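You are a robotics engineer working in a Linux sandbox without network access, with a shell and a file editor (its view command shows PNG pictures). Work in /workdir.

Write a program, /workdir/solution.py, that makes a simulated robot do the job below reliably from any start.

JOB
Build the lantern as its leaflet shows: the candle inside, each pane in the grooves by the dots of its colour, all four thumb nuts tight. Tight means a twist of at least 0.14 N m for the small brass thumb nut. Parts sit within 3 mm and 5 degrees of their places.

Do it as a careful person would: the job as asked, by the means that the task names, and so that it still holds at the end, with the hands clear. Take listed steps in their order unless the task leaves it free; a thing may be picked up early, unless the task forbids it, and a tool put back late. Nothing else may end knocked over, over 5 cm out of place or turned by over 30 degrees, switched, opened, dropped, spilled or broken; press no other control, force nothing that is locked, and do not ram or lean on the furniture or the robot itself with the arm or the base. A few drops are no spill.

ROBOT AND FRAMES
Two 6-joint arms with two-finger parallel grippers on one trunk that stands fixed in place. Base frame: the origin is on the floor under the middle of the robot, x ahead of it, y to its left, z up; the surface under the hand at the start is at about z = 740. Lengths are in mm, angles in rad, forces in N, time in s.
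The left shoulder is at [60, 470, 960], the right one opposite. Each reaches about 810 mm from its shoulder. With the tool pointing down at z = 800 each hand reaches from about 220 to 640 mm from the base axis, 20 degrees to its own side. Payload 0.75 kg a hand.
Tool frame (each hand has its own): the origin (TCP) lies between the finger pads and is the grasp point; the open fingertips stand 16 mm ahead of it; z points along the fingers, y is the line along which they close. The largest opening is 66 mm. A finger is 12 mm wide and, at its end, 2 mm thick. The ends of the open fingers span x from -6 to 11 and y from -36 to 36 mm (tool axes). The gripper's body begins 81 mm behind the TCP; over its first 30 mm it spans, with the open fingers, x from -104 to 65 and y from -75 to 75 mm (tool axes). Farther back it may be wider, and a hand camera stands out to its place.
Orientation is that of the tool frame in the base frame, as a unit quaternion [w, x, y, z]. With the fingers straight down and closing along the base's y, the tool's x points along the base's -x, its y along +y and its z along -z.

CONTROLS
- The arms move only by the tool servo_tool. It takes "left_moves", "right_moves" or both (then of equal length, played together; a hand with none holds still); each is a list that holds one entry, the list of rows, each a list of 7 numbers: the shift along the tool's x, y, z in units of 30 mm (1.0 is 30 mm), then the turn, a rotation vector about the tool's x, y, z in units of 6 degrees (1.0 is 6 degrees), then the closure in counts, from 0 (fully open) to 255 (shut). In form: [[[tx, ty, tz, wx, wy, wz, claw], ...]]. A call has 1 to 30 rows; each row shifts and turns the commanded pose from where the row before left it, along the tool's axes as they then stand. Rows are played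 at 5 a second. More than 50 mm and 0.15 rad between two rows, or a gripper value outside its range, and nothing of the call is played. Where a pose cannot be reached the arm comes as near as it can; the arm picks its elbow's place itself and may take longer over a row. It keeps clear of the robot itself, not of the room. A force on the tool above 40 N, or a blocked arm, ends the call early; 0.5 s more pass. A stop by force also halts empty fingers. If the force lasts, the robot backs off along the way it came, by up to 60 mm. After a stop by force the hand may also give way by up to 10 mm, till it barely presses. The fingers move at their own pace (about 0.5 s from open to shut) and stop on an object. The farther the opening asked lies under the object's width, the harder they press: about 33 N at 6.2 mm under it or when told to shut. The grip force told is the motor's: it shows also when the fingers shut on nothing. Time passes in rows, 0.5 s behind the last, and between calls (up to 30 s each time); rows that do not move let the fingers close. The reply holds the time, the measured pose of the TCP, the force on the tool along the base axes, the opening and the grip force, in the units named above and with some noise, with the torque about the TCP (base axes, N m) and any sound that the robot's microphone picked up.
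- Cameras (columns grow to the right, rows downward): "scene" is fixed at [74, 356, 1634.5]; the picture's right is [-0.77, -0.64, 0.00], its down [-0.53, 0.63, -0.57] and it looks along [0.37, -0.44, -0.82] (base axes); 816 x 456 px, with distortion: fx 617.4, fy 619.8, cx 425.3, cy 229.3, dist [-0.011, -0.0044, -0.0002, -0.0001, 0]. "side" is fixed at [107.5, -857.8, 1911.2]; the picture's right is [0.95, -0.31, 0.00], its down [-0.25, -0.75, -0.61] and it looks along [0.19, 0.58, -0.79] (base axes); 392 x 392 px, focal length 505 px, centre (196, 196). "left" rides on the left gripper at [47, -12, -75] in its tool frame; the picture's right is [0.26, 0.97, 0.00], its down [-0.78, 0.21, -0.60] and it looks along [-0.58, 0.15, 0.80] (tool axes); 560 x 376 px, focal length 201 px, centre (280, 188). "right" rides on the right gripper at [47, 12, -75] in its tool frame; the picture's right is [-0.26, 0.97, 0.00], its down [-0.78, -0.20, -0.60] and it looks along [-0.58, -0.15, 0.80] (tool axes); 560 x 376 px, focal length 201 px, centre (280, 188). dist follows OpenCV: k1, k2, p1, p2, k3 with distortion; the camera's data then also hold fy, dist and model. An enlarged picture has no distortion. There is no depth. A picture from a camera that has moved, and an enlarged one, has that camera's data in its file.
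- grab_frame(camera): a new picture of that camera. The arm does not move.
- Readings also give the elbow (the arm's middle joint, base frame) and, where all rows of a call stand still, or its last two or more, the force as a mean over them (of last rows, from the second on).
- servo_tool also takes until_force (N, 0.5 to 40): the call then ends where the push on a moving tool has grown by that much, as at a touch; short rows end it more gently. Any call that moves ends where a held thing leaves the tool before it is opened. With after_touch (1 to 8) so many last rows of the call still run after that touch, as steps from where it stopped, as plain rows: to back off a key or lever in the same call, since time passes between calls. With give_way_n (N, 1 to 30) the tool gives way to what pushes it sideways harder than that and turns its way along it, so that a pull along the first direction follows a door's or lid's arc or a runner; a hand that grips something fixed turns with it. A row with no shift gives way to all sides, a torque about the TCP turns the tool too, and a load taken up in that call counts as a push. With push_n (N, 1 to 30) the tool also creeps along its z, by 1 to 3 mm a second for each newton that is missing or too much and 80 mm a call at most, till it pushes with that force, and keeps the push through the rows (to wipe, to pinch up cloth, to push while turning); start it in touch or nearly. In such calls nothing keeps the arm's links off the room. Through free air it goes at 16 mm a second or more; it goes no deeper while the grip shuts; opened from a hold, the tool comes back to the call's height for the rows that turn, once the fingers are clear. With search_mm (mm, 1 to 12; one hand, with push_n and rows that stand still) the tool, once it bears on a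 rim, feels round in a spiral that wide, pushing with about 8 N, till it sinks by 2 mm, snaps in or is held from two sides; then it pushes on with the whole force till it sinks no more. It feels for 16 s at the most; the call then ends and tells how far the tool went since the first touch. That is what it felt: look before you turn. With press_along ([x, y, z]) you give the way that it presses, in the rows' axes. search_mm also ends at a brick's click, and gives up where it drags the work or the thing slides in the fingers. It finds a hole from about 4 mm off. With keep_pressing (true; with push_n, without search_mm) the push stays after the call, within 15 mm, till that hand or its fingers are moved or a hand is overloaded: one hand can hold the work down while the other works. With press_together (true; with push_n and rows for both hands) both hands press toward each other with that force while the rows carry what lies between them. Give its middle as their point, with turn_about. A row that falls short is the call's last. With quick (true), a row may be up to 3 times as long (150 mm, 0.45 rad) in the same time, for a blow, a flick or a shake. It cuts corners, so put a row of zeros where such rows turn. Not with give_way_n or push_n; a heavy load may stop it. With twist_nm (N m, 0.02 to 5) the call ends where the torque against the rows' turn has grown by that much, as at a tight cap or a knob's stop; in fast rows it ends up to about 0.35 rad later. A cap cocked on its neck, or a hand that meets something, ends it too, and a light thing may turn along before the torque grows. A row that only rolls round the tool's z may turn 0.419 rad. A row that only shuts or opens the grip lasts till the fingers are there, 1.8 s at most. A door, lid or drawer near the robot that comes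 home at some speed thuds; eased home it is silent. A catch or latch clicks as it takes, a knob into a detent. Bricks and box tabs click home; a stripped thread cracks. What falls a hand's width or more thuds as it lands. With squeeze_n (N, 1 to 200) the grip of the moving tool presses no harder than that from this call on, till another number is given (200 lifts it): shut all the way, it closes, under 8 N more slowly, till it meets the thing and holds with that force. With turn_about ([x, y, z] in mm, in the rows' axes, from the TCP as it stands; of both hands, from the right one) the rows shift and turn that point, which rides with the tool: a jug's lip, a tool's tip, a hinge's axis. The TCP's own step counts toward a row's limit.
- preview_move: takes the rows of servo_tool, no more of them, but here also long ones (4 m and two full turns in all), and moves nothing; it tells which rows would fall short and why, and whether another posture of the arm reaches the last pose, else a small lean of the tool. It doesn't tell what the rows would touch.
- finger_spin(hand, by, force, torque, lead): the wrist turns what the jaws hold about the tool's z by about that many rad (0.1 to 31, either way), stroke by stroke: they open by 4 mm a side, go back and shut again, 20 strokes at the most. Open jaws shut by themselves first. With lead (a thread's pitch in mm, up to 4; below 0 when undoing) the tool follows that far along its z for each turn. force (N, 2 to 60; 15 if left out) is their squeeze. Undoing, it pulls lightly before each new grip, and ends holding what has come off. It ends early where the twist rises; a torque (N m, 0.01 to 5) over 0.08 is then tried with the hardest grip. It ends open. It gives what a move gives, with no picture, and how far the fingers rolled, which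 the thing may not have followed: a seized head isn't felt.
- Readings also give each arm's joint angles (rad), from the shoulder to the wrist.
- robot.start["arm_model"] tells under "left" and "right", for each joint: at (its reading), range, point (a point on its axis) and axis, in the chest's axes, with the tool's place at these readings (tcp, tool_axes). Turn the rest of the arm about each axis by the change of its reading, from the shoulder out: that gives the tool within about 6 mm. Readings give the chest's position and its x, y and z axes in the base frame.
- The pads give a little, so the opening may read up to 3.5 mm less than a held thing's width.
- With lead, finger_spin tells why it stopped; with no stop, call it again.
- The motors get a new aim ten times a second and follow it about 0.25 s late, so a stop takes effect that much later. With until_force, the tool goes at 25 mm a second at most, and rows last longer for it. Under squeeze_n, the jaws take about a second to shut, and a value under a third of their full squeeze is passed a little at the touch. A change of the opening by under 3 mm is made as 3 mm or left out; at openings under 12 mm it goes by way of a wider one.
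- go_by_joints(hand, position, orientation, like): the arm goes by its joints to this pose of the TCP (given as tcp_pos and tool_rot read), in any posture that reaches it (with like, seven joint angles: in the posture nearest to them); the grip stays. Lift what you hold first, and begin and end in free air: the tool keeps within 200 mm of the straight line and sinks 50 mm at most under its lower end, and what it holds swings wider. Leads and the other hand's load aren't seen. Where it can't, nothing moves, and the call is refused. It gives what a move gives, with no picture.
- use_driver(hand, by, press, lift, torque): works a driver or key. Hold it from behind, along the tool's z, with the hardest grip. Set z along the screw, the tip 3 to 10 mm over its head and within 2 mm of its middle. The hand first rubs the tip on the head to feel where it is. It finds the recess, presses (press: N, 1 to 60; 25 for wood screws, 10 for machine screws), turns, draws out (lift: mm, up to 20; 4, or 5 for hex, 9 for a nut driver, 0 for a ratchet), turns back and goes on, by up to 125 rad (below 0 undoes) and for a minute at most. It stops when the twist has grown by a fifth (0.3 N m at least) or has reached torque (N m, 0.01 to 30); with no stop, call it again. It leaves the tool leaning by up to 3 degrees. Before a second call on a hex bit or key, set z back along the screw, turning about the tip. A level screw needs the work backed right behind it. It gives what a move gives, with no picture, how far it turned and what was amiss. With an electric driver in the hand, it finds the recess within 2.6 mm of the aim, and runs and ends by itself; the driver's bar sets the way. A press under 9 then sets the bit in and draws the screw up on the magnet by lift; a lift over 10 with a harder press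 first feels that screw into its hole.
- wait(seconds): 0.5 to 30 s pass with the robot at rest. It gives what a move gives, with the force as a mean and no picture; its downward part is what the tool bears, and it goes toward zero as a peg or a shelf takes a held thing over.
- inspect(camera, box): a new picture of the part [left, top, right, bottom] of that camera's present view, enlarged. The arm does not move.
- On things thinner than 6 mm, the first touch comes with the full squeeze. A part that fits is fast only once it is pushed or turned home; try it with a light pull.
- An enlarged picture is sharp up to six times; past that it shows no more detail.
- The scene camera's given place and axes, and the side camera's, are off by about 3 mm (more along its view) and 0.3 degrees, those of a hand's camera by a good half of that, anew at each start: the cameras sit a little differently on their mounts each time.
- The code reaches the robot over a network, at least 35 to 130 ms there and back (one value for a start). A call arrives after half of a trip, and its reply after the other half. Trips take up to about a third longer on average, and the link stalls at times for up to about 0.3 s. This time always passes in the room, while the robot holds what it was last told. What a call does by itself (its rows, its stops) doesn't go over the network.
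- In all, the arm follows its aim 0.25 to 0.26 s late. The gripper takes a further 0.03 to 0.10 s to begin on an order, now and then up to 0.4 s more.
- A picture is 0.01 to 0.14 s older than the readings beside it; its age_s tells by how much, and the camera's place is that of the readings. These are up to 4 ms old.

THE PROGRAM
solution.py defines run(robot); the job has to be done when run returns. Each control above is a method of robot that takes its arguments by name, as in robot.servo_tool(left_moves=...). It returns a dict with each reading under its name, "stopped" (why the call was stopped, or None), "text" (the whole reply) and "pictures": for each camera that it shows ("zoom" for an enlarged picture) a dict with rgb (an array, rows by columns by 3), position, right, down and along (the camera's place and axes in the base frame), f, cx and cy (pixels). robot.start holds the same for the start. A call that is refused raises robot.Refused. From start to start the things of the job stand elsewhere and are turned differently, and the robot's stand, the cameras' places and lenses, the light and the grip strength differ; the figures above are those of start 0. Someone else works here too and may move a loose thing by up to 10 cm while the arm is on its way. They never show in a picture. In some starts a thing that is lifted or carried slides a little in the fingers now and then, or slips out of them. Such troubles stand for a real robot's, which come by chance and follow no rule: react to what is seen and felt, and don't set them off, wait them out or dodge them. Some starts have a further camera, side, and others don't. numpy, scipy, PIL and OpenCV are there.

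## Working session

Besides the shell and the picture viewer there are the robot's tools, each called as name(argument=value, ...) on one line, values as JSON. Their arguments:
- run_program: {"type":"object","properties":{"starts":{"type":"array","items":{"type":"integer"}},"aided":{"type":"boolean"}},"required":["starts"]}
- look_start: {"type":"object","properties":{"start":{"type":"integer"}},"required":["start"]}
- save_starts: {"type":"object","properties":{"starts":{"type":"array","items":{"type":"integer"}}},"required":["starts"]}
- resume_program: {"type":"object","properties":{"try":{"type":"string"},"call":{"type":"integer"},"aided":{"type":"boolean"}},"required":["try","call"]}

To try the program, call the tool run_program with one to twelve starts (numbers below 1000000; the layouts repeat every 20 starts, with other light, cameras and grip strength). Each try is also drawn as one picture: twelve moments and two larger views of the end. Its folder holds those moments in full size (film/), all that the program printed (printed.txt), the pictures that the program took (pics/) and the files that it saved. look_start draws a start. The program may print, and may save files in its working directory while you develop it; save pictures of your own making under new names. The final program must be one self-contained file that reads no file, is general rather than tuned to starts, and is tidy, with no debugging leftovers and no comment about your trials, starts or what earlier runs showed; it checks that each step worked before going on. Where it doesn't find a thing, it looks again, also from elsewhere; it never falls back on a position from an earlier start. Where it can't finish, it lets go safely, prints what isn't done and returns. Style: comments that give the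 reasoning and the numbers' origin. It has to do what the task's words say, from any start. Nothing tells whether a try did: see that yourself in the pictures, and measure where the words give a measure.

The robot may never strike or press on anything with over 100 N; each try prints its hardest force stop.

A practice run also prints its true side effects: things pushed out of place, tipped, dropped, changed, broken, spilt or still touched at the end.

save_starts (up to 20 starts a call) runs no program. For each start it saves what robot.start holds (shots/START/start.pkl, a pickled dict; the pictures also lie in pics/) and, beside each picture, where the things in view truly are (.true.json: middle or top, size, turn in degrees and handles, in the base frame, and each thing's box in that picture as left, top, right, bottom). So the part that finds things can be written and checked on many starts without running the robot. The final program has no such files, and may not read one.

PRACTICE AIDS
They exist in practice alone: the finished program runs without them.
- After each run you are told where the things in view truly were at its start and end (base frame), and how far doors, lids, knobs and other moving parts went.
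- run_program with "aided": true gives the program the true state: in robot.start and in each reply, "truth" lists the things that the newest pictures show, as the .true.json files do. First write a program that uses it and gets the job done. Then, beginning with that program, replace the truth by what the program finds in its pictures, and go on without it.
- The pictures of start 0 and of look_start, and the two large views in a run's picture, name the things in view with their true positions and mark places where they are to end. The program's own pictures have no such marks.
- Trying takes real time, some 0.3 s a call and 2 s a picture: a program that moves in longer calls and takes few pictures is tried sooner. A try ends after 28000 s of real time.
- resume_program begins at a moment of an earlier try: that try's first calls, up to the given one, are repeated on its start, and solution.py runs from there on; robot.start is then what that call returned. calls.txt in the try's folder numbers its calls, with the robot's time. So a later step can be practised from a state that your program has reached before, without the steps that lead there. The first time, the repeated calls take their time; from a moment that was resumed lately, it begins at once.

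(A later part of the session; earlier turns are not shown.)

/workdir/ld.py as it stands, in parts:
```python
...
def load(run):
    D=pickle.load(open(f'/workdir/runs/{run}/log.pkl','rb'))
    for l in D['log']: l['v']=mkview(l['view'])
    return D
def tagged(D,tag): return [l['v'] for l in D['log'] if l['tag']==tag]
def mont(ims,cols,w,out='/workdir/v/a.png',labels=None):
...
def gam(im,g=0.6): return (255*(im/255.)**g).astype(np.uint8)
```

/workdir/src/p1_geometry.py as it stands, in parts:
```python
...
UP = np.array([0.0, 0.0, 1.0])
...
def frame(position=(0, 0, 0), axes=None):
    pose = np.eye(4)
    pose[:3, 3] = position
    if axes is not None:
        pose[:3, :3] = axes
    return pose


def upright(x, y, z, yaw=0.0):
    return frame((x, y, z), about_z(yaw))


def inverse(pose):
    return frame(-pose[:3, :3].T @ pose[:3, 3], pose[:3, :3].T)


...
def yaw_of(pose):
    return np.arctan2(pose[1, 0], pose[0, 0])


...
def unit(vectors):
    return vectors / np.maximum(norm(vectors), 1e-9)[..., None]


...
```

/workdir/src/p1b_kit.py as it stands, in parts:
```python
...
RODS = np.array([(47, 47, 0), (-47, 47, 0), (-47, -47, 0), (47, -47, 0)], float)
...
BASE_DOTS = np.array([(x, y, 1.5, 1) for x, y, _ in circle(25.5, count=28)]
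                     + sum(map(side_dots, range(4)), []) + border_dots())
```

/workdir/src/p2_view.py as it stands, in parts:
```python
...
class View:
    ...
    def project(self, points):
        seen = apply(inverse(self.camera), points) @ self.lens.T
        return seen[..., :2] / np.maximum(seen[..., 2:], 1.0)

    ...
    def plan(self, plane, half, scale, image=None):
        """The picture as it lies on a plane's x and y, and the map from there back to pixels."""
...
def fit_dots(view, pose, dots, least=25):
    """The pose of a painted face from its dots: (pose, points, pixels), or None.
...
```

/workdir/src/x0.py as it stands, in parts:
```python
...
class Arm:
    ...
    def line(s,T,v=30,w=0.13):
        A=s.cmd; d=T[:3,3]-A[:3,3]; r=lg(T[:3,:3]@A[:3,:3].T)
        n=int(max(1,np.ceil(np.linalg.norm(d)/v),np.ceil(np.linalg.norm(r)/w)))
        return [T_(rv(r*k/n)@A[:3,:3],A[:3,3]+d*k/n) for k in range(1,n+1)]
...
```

View /workdir/v/a.png

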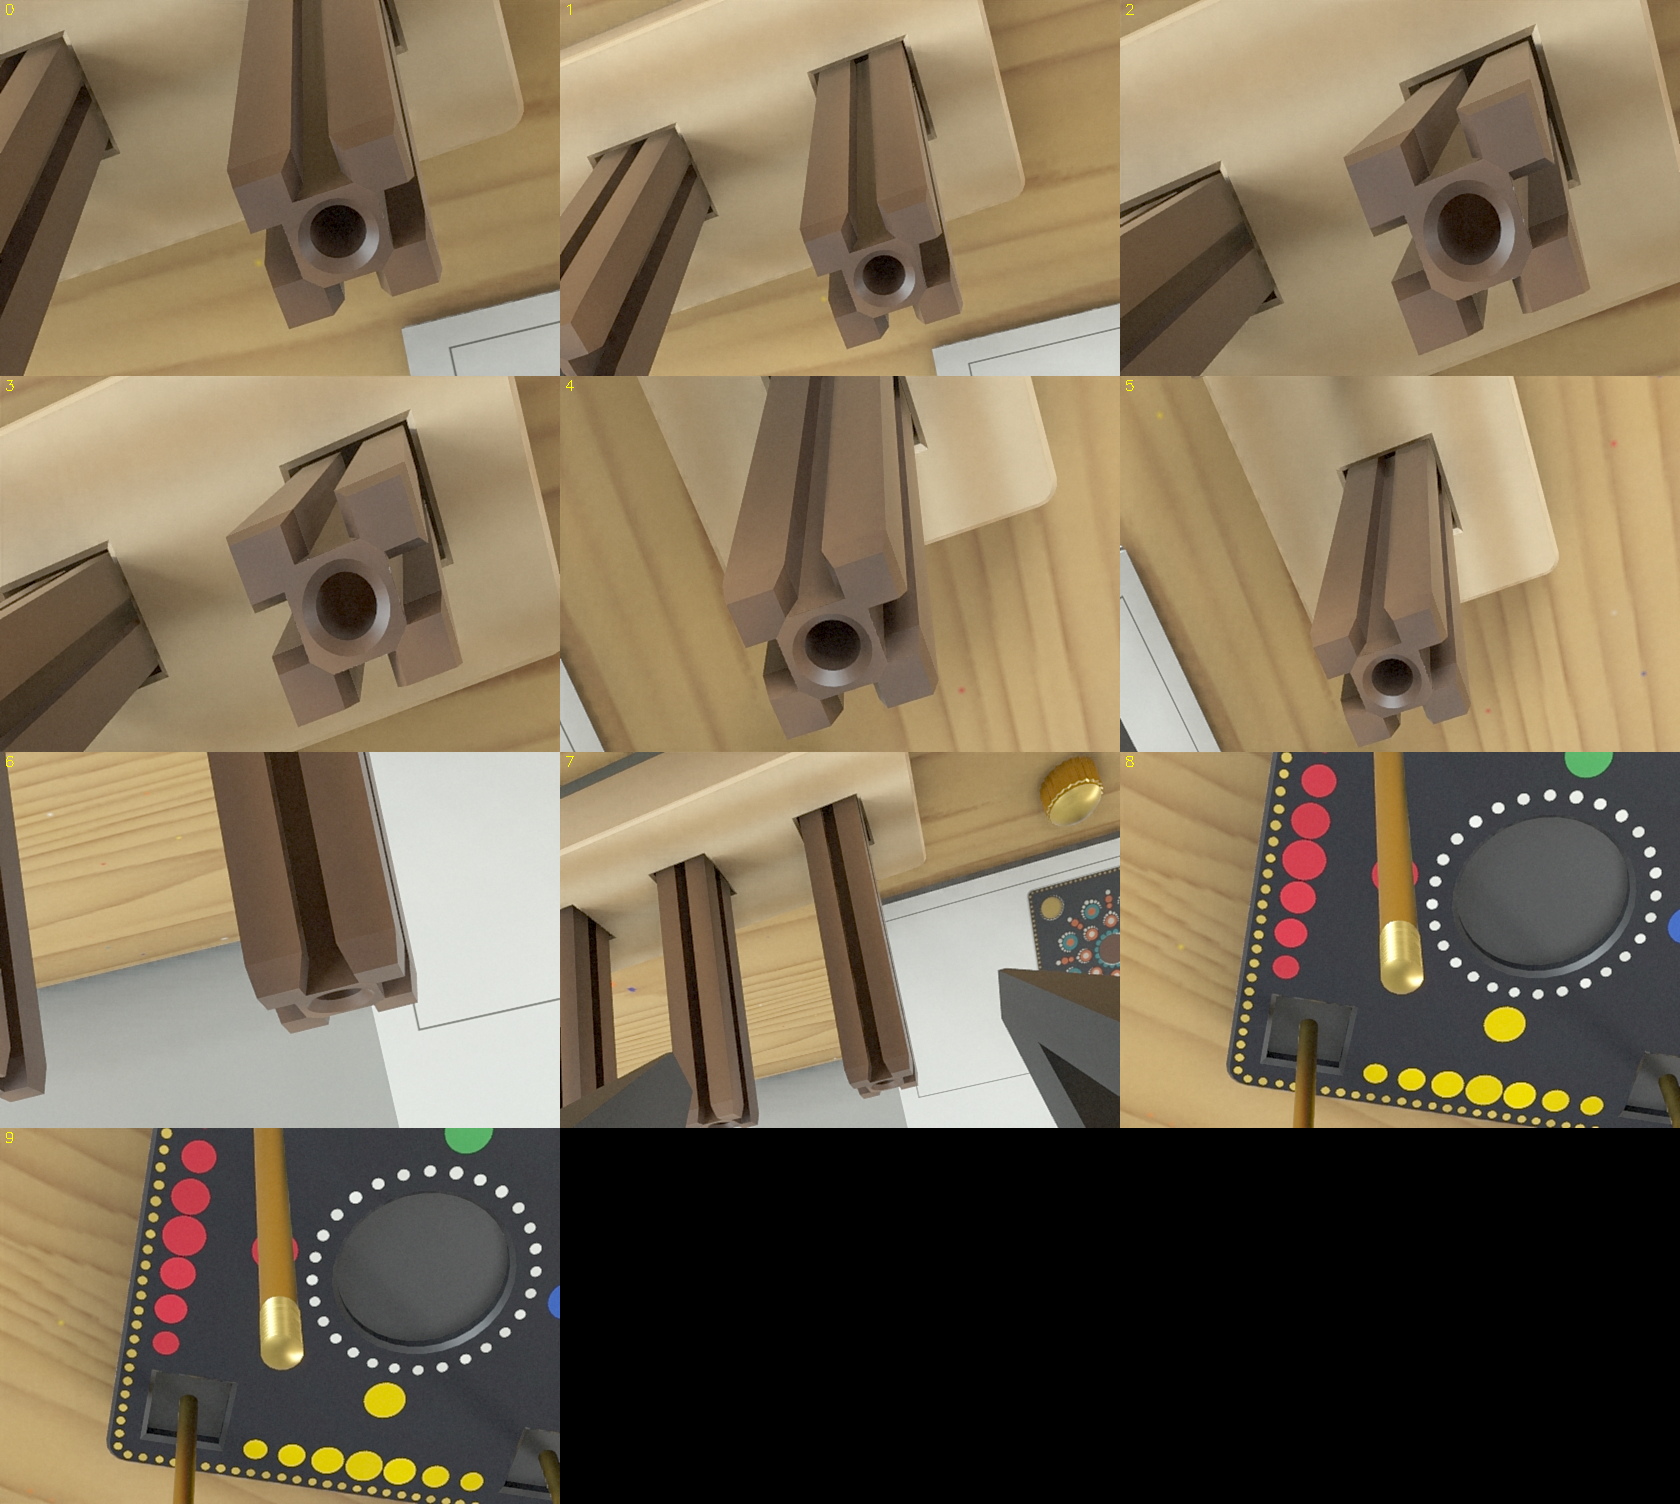

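View /workdir/v/b.png

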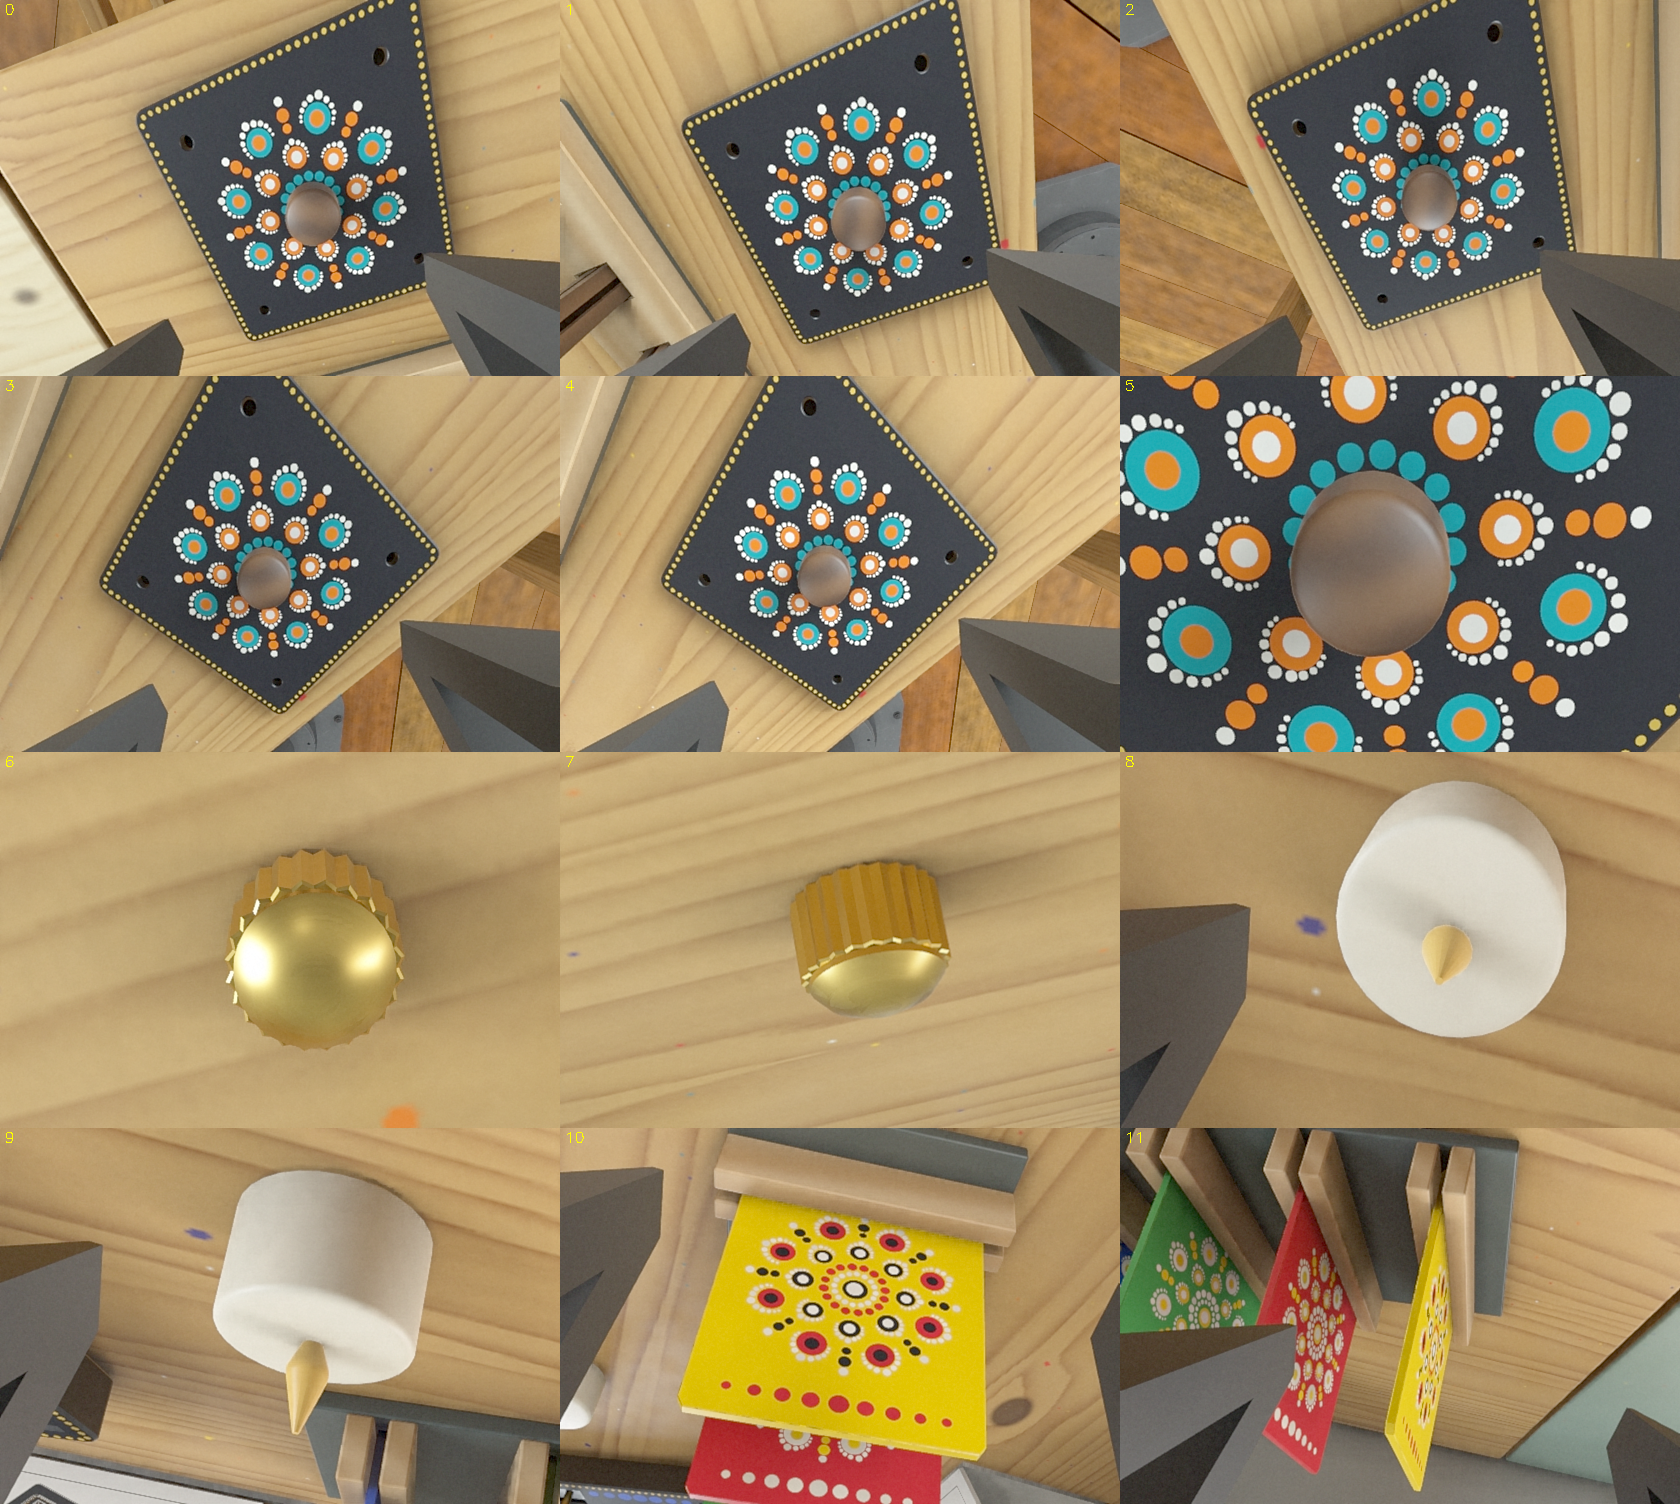

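```bash
cd /workdir
python3 - <<'E'
from ld import *
D=load('009_start5')
mont([gam(v.rgb) for v in tagged(D,'grip')+tagged(D,'fingers')],3,560)
ims=[]
for r in ('009_start5','008_start14','008_start16'):
    D=load(r); ims+= [v.rgb for v in tagged(D,'survey')][:10]
mont(ims,5,380,'v/b.png')
E
```

```text
(no output)
```

View /workdir/v/a.png

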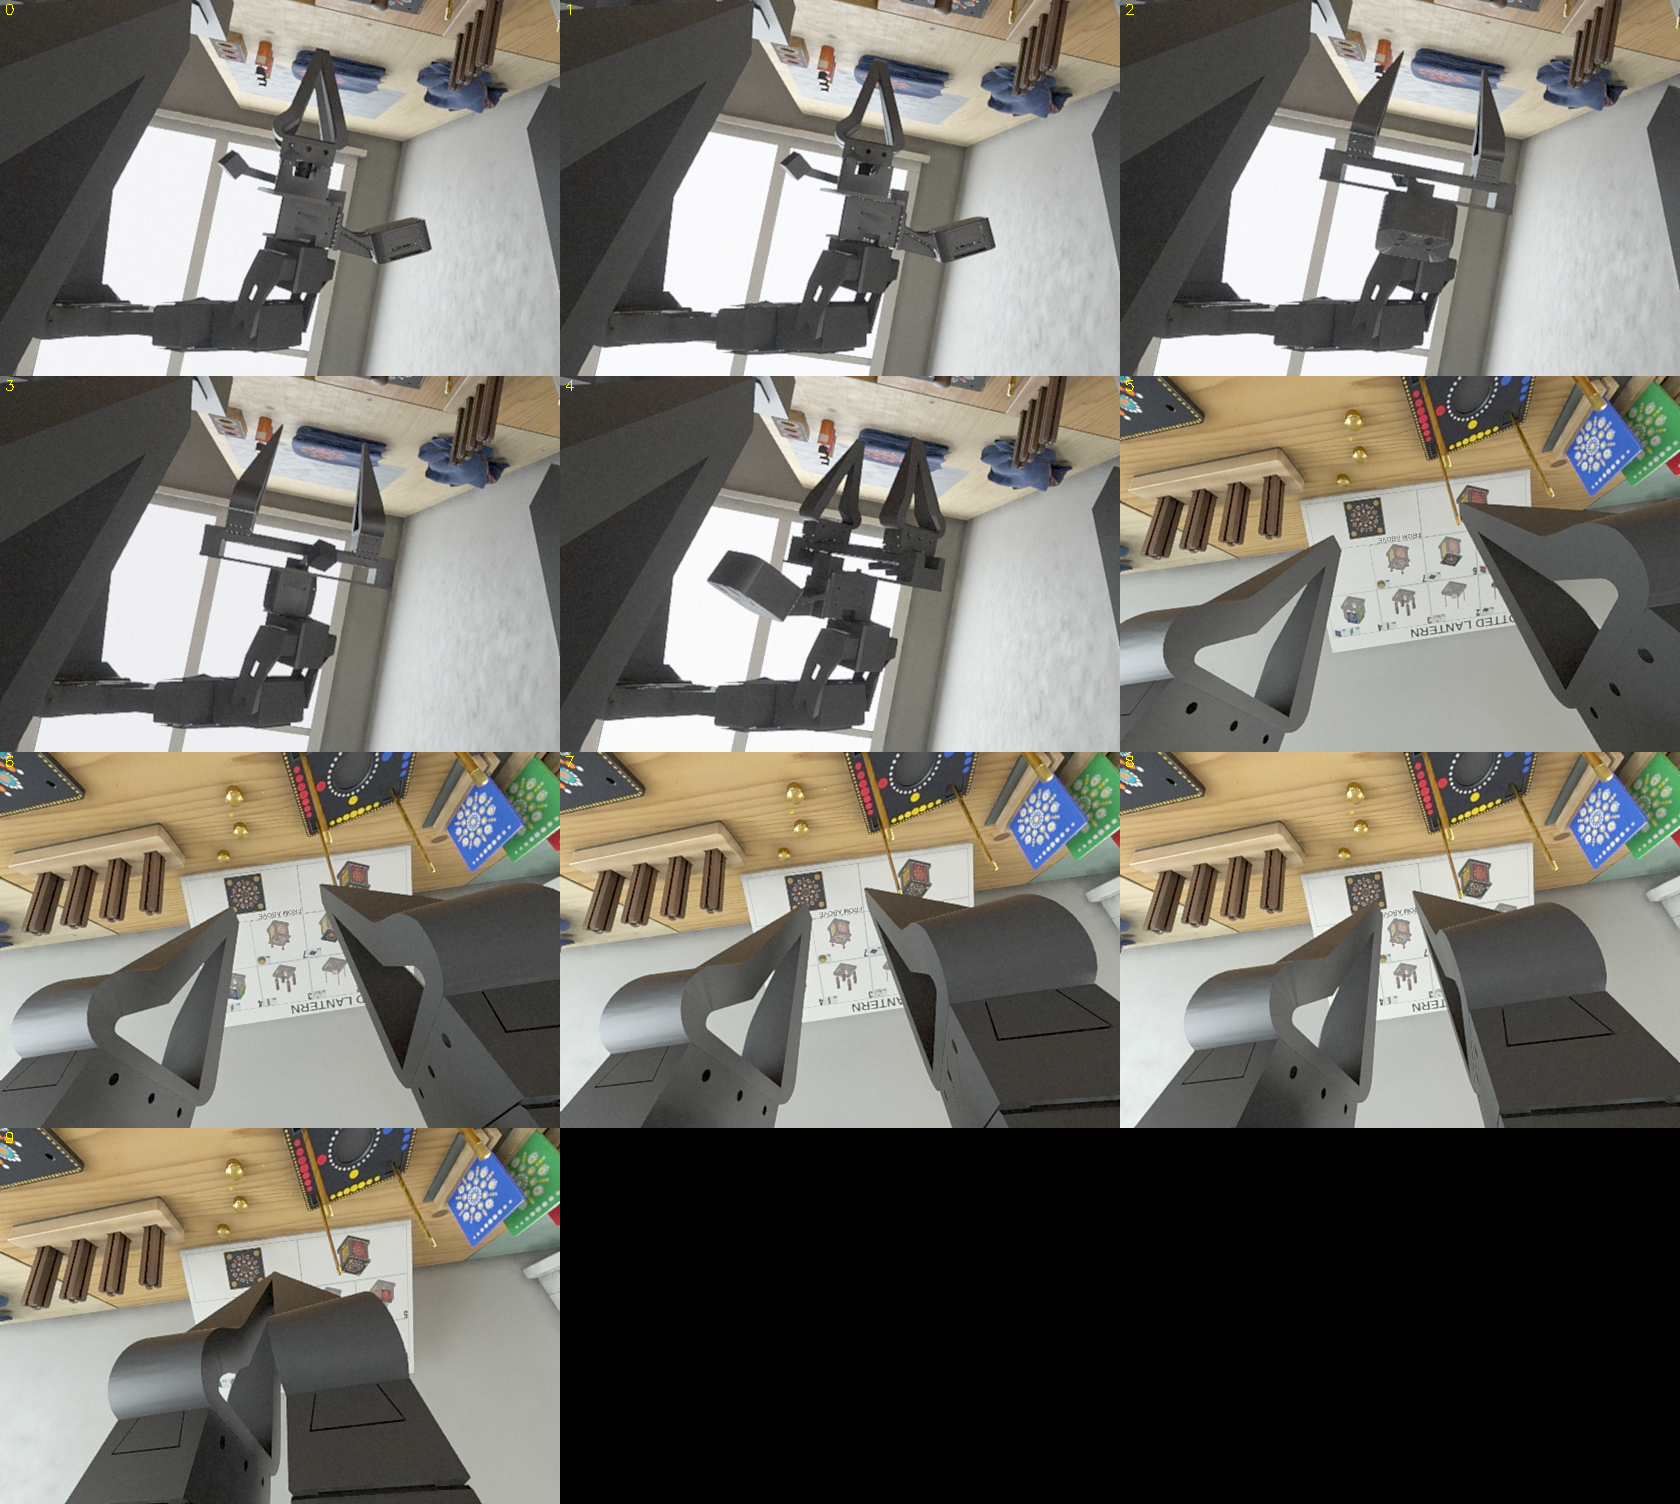

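View /workdir/v/b.png

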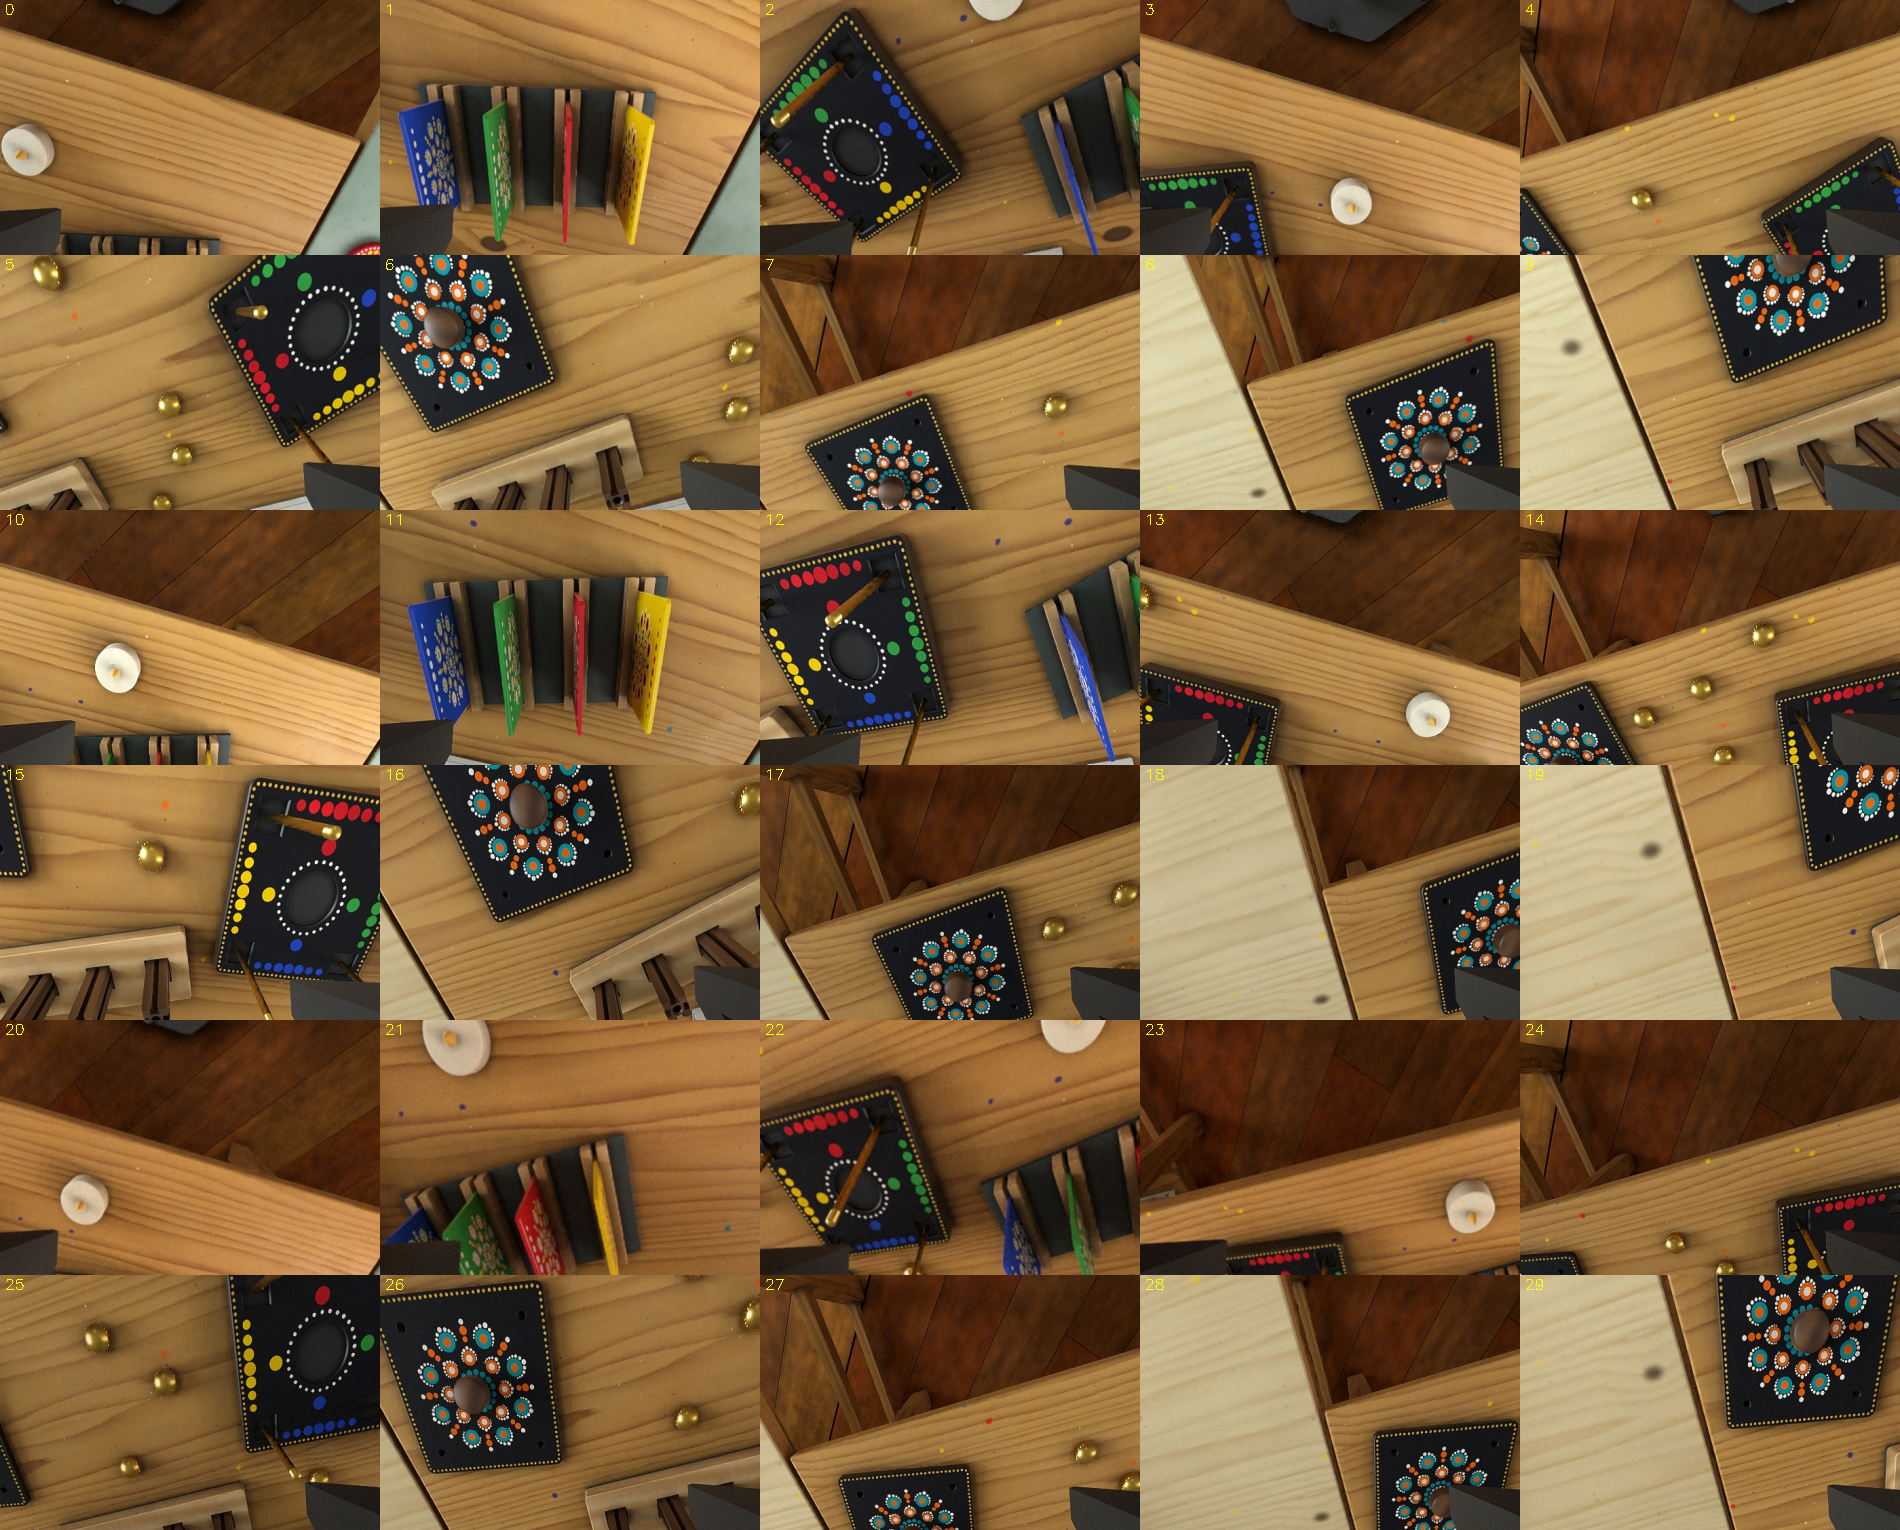

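```bash
cd /workdir && cat >> ld.py <<'E'
def tru(D,name):
    return [upright(*t['centre'],np.radians(t['yaw'])) for t in D['start']['truth'] if name in t['name'] and 'holder' not in t['name'].replace(name,'')]
def grid(flat,half,scale,step=10,col=(255,0,255)):
    im=np.ascontiguousarray(flat); ov=im.copy()
    for k in np.arange(-int(half/step)*step,half+.1,step):
        p=int(round((k+half)*scale)); cv2.line(ov,(p,0),(p,im.shape[0]),col,1); cv2.line(ov,(0,p),(im.shape[1],p),col,1)
    im=cv2.addWeighted(im,.65,ov,.35,0)
    for k in np.arange(-int(half/step)*step,half+.1,step):
        p=int(round((k+half)*scale)); cv2.putText(im,'%g'%k,(p-8,im.shape[0]-4),0,.38,(0,255,0),1); cv2.putText(im,'%g'%k,(0,p+4),0,.38,(0,255,0),1)
    return im
def draw(v,segs,col=(255,0,255),im=None,z=1):
    im=cv2.resize(v.rgb,None,fx=z,fy=z,interpolation=cv2.INTER_CUBIC) if im is None else im
    for s in segs:
        p=((v.project(s)+.5)*z-.5)*16
        cv2.polylines(im,[p.round().astype(np.int32)],False,col,1,cv2.LINE_AA,4)
    return im
E
python3 - <<'E'
from ld import *
D=load('009_start5'); print(D['stands'][0][:3,3], np.degrees(yaw_of(D['stands'][0])))
print([ (t['name'],t['size']) for t in D['start']['truth']][::2])
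W=D['stands'][0]@inverse(upright(456,-96,762,np.radians(19)))
P=W@tru(D,'roof')[0]; P[2,3]=748
vs=tagged(D,'roof')
ims=[gam(grid(v.plan(P,72,6)[0],72,6)) for v in (vs[0],vs[2])]
mont(ims,2,865)
E
```

```text
[456.47 -92.61 762.  ] 19.91833335103991
[('weighted lantern base', [132.0, 132.0, 144.0]), ('grooved post', [18.0, 18.0, 108.0]), ('grooved post', [18.0, 18.0, 108.0]), ('yellow pane', [82.0, 3.0, 103.0]), ('green pane', [82.0, 3.0, 103.0]), ('lantern roof', [132.0, 132.0, 38.0]), ('small brass thumb nut', [20.0, 20.0, 16.0]), ('small brass thumb nut', [20.0, 20.0, 16.0])]
```

View /workdir/v/a.png

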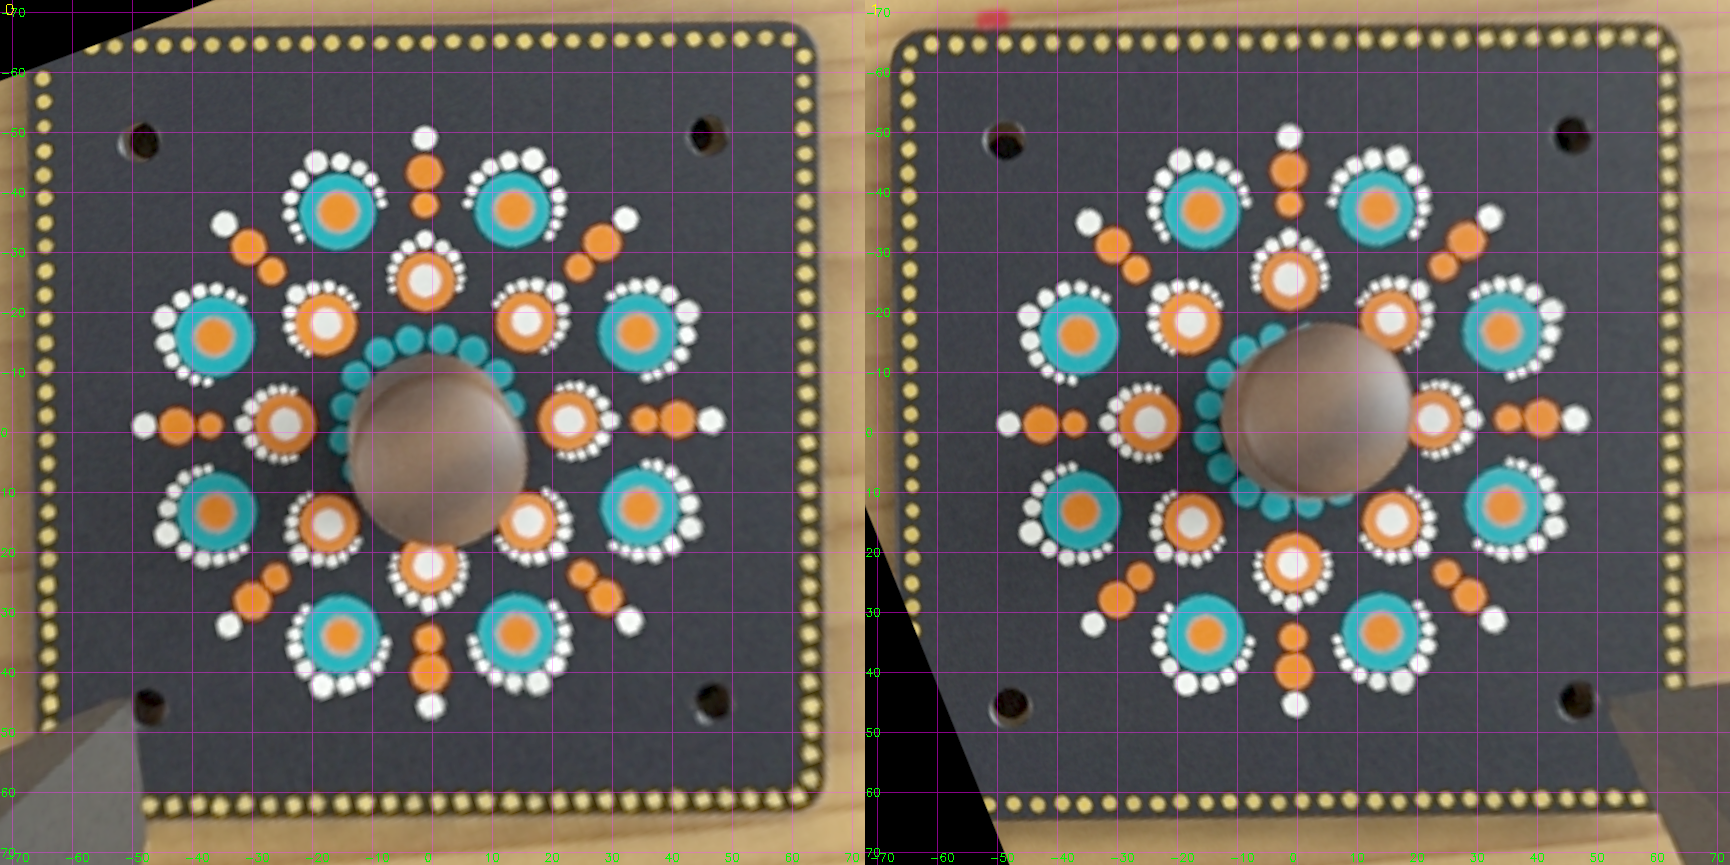

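```bash
cd /workdir && python3 - <<'E'
from ld import *
D=load('009_start5')
W=D['stands'][0]@inverse(upright(456,-96,762,np.radians(19)))
P=W@tru(D,'post')[0]; P[2,3]=854
vs=tagged(D,'post')
ims=[gam(grid(v.plan(P,14,20)[0],14,20,2),.5) for v in (vs[0],vs[2],vs[4])]
P=W@tru(D,'yellow')[0]
P=P@frame((0,1.5,0),np.array([[1,0,0],[0,0,-1],[0,1,0]]).T@np.diag([1,1,1]))
v=tagged(D,'pane')[0]
ims.append(gam(grid(v.plan(P,56,5)[0],56,5,10),.7))
G=[l for l in D['log'] if l['tag']=='grip']
T=G[0]['other']; ims.append(gam(grid(G[0]['v'].plan(T@frame((0,0,-90),np.array([[1,0,0],[0,0,1],[0,-1,0]]).T),140,2)[0],140,2,20),.5))
T=G[3]['other']; ims.append(gam(grid(G[3]['v'].plan(T@frame((0,0,-90),np.array([[0,1,0],[0,0,1],[1,0,0]]).T),140,2)[0],140,2,20),.5))
mont(ims,3,561)
E
```

```text
(no output)
```

View /workdir/v/a.png

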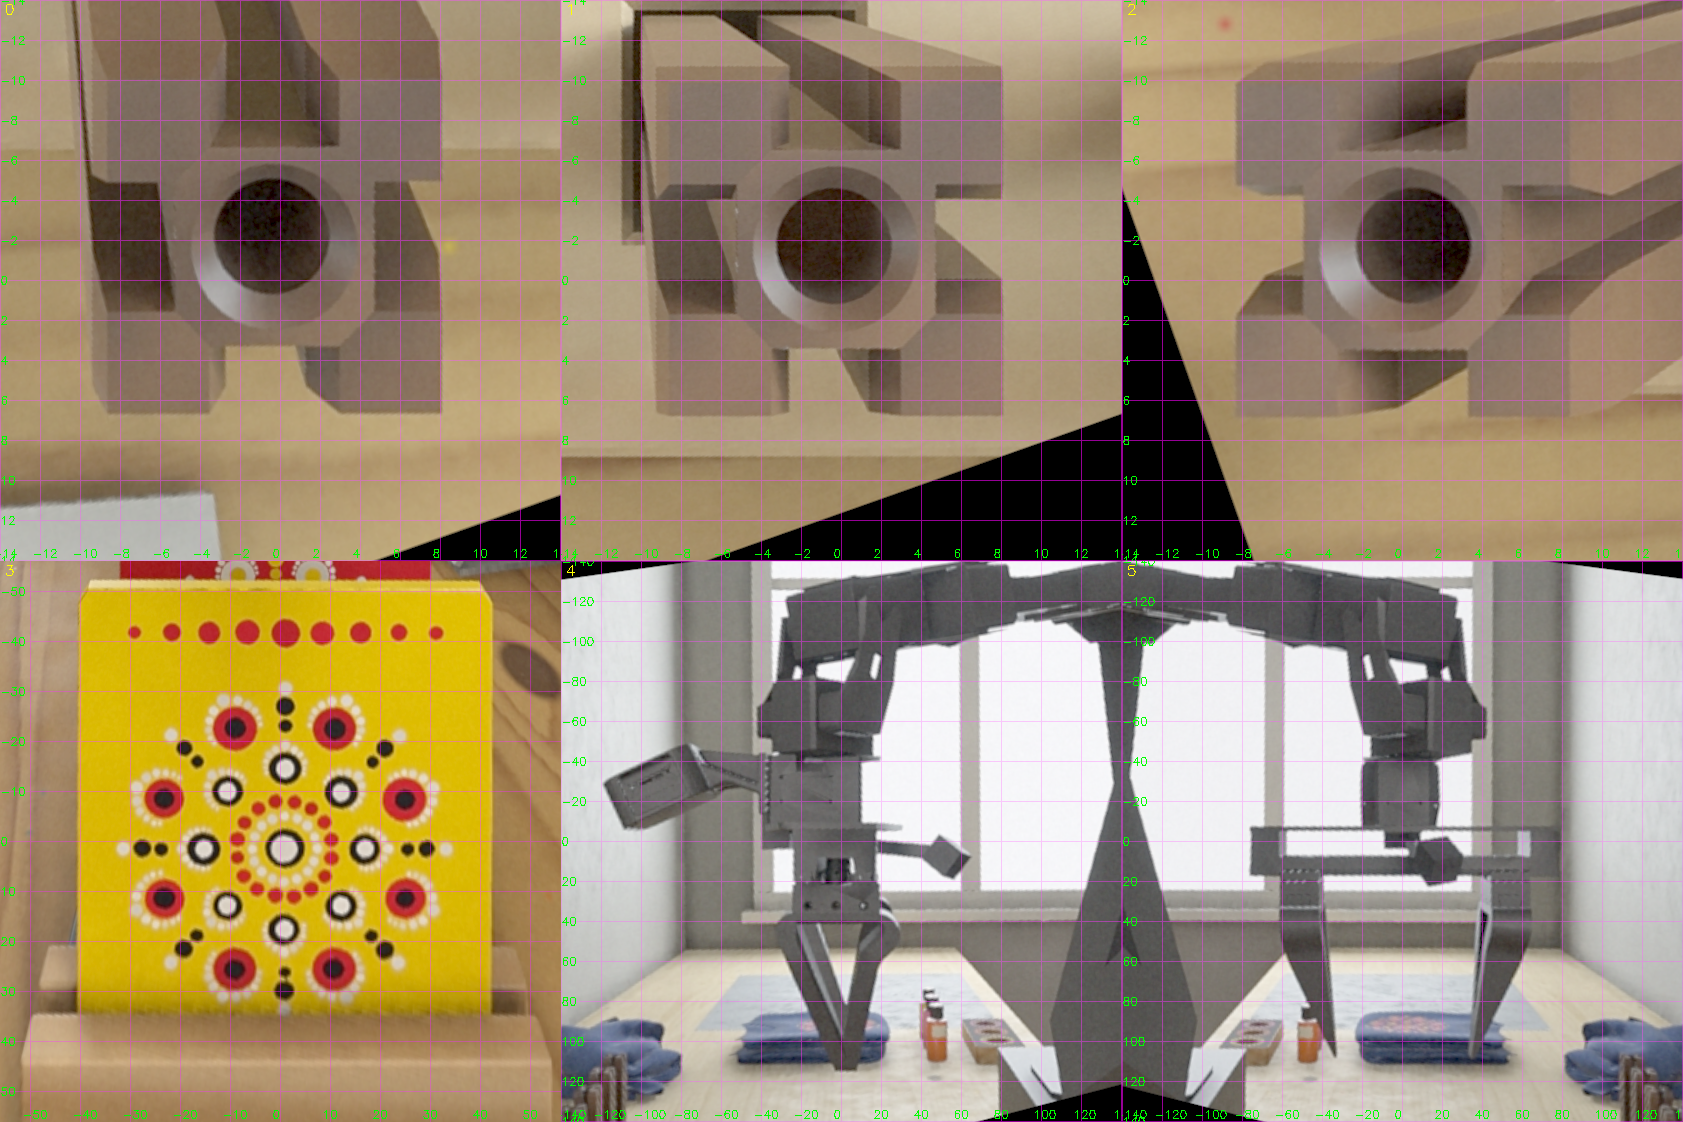

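```bash
cd /workdir
python3 - <<'E'
from ld import *
D=load('009_start5')
W=D['stands'][0]@inverse(upright(456,-96,762,np.radians(19)))
def side(v,P,half,scale,zc,step=2):
    d=P[:3,3]-v.camera[:3,3]; d[2]=0; d=unit(d); x=np.cross(d,UP)
    return gam(grid(v.plan(frame((*P[:2,3],zc),np.array([x,-UP,np.cross(x,-UP)]).T),half,scale)[0],half,scale,step),.7)
ims=[]
P=W@tru(D,'nut')[0]; vs=tagged(D,'nut')
ims.append(gam(grid(vs[0].plan(upright(*P[:2,3],752),14,20)[0],14,20,2)))
ims.append(side(vs[1],P,14,20,748))
P=W@tru(D,'candle')[0]; vs=tagged(D,'candle')
ims.append(gam(grid(vs[0].plan(upright(*P[:2,3],764),28,10)[0],28,10,4)))
ims.append(side(vs[1],P,28,10,761,4))
B=D['stands'][0]; v=tagged(D,'rod')[0]
f=fit_dots(v,B,BASE_DOTS); print(f[0][:3,3]-B[:3,3]); B=f[0]
ims.append(side(v,B@frame(RODS[2]),14,20,876))
ims.append(gam(grid(v.plan(B@frame((47,-47,0)),14,20)[0],14,20,2),.4))
mont(ims,3,561)
E
```

```text
[-0.11  0.08  0.21]
```

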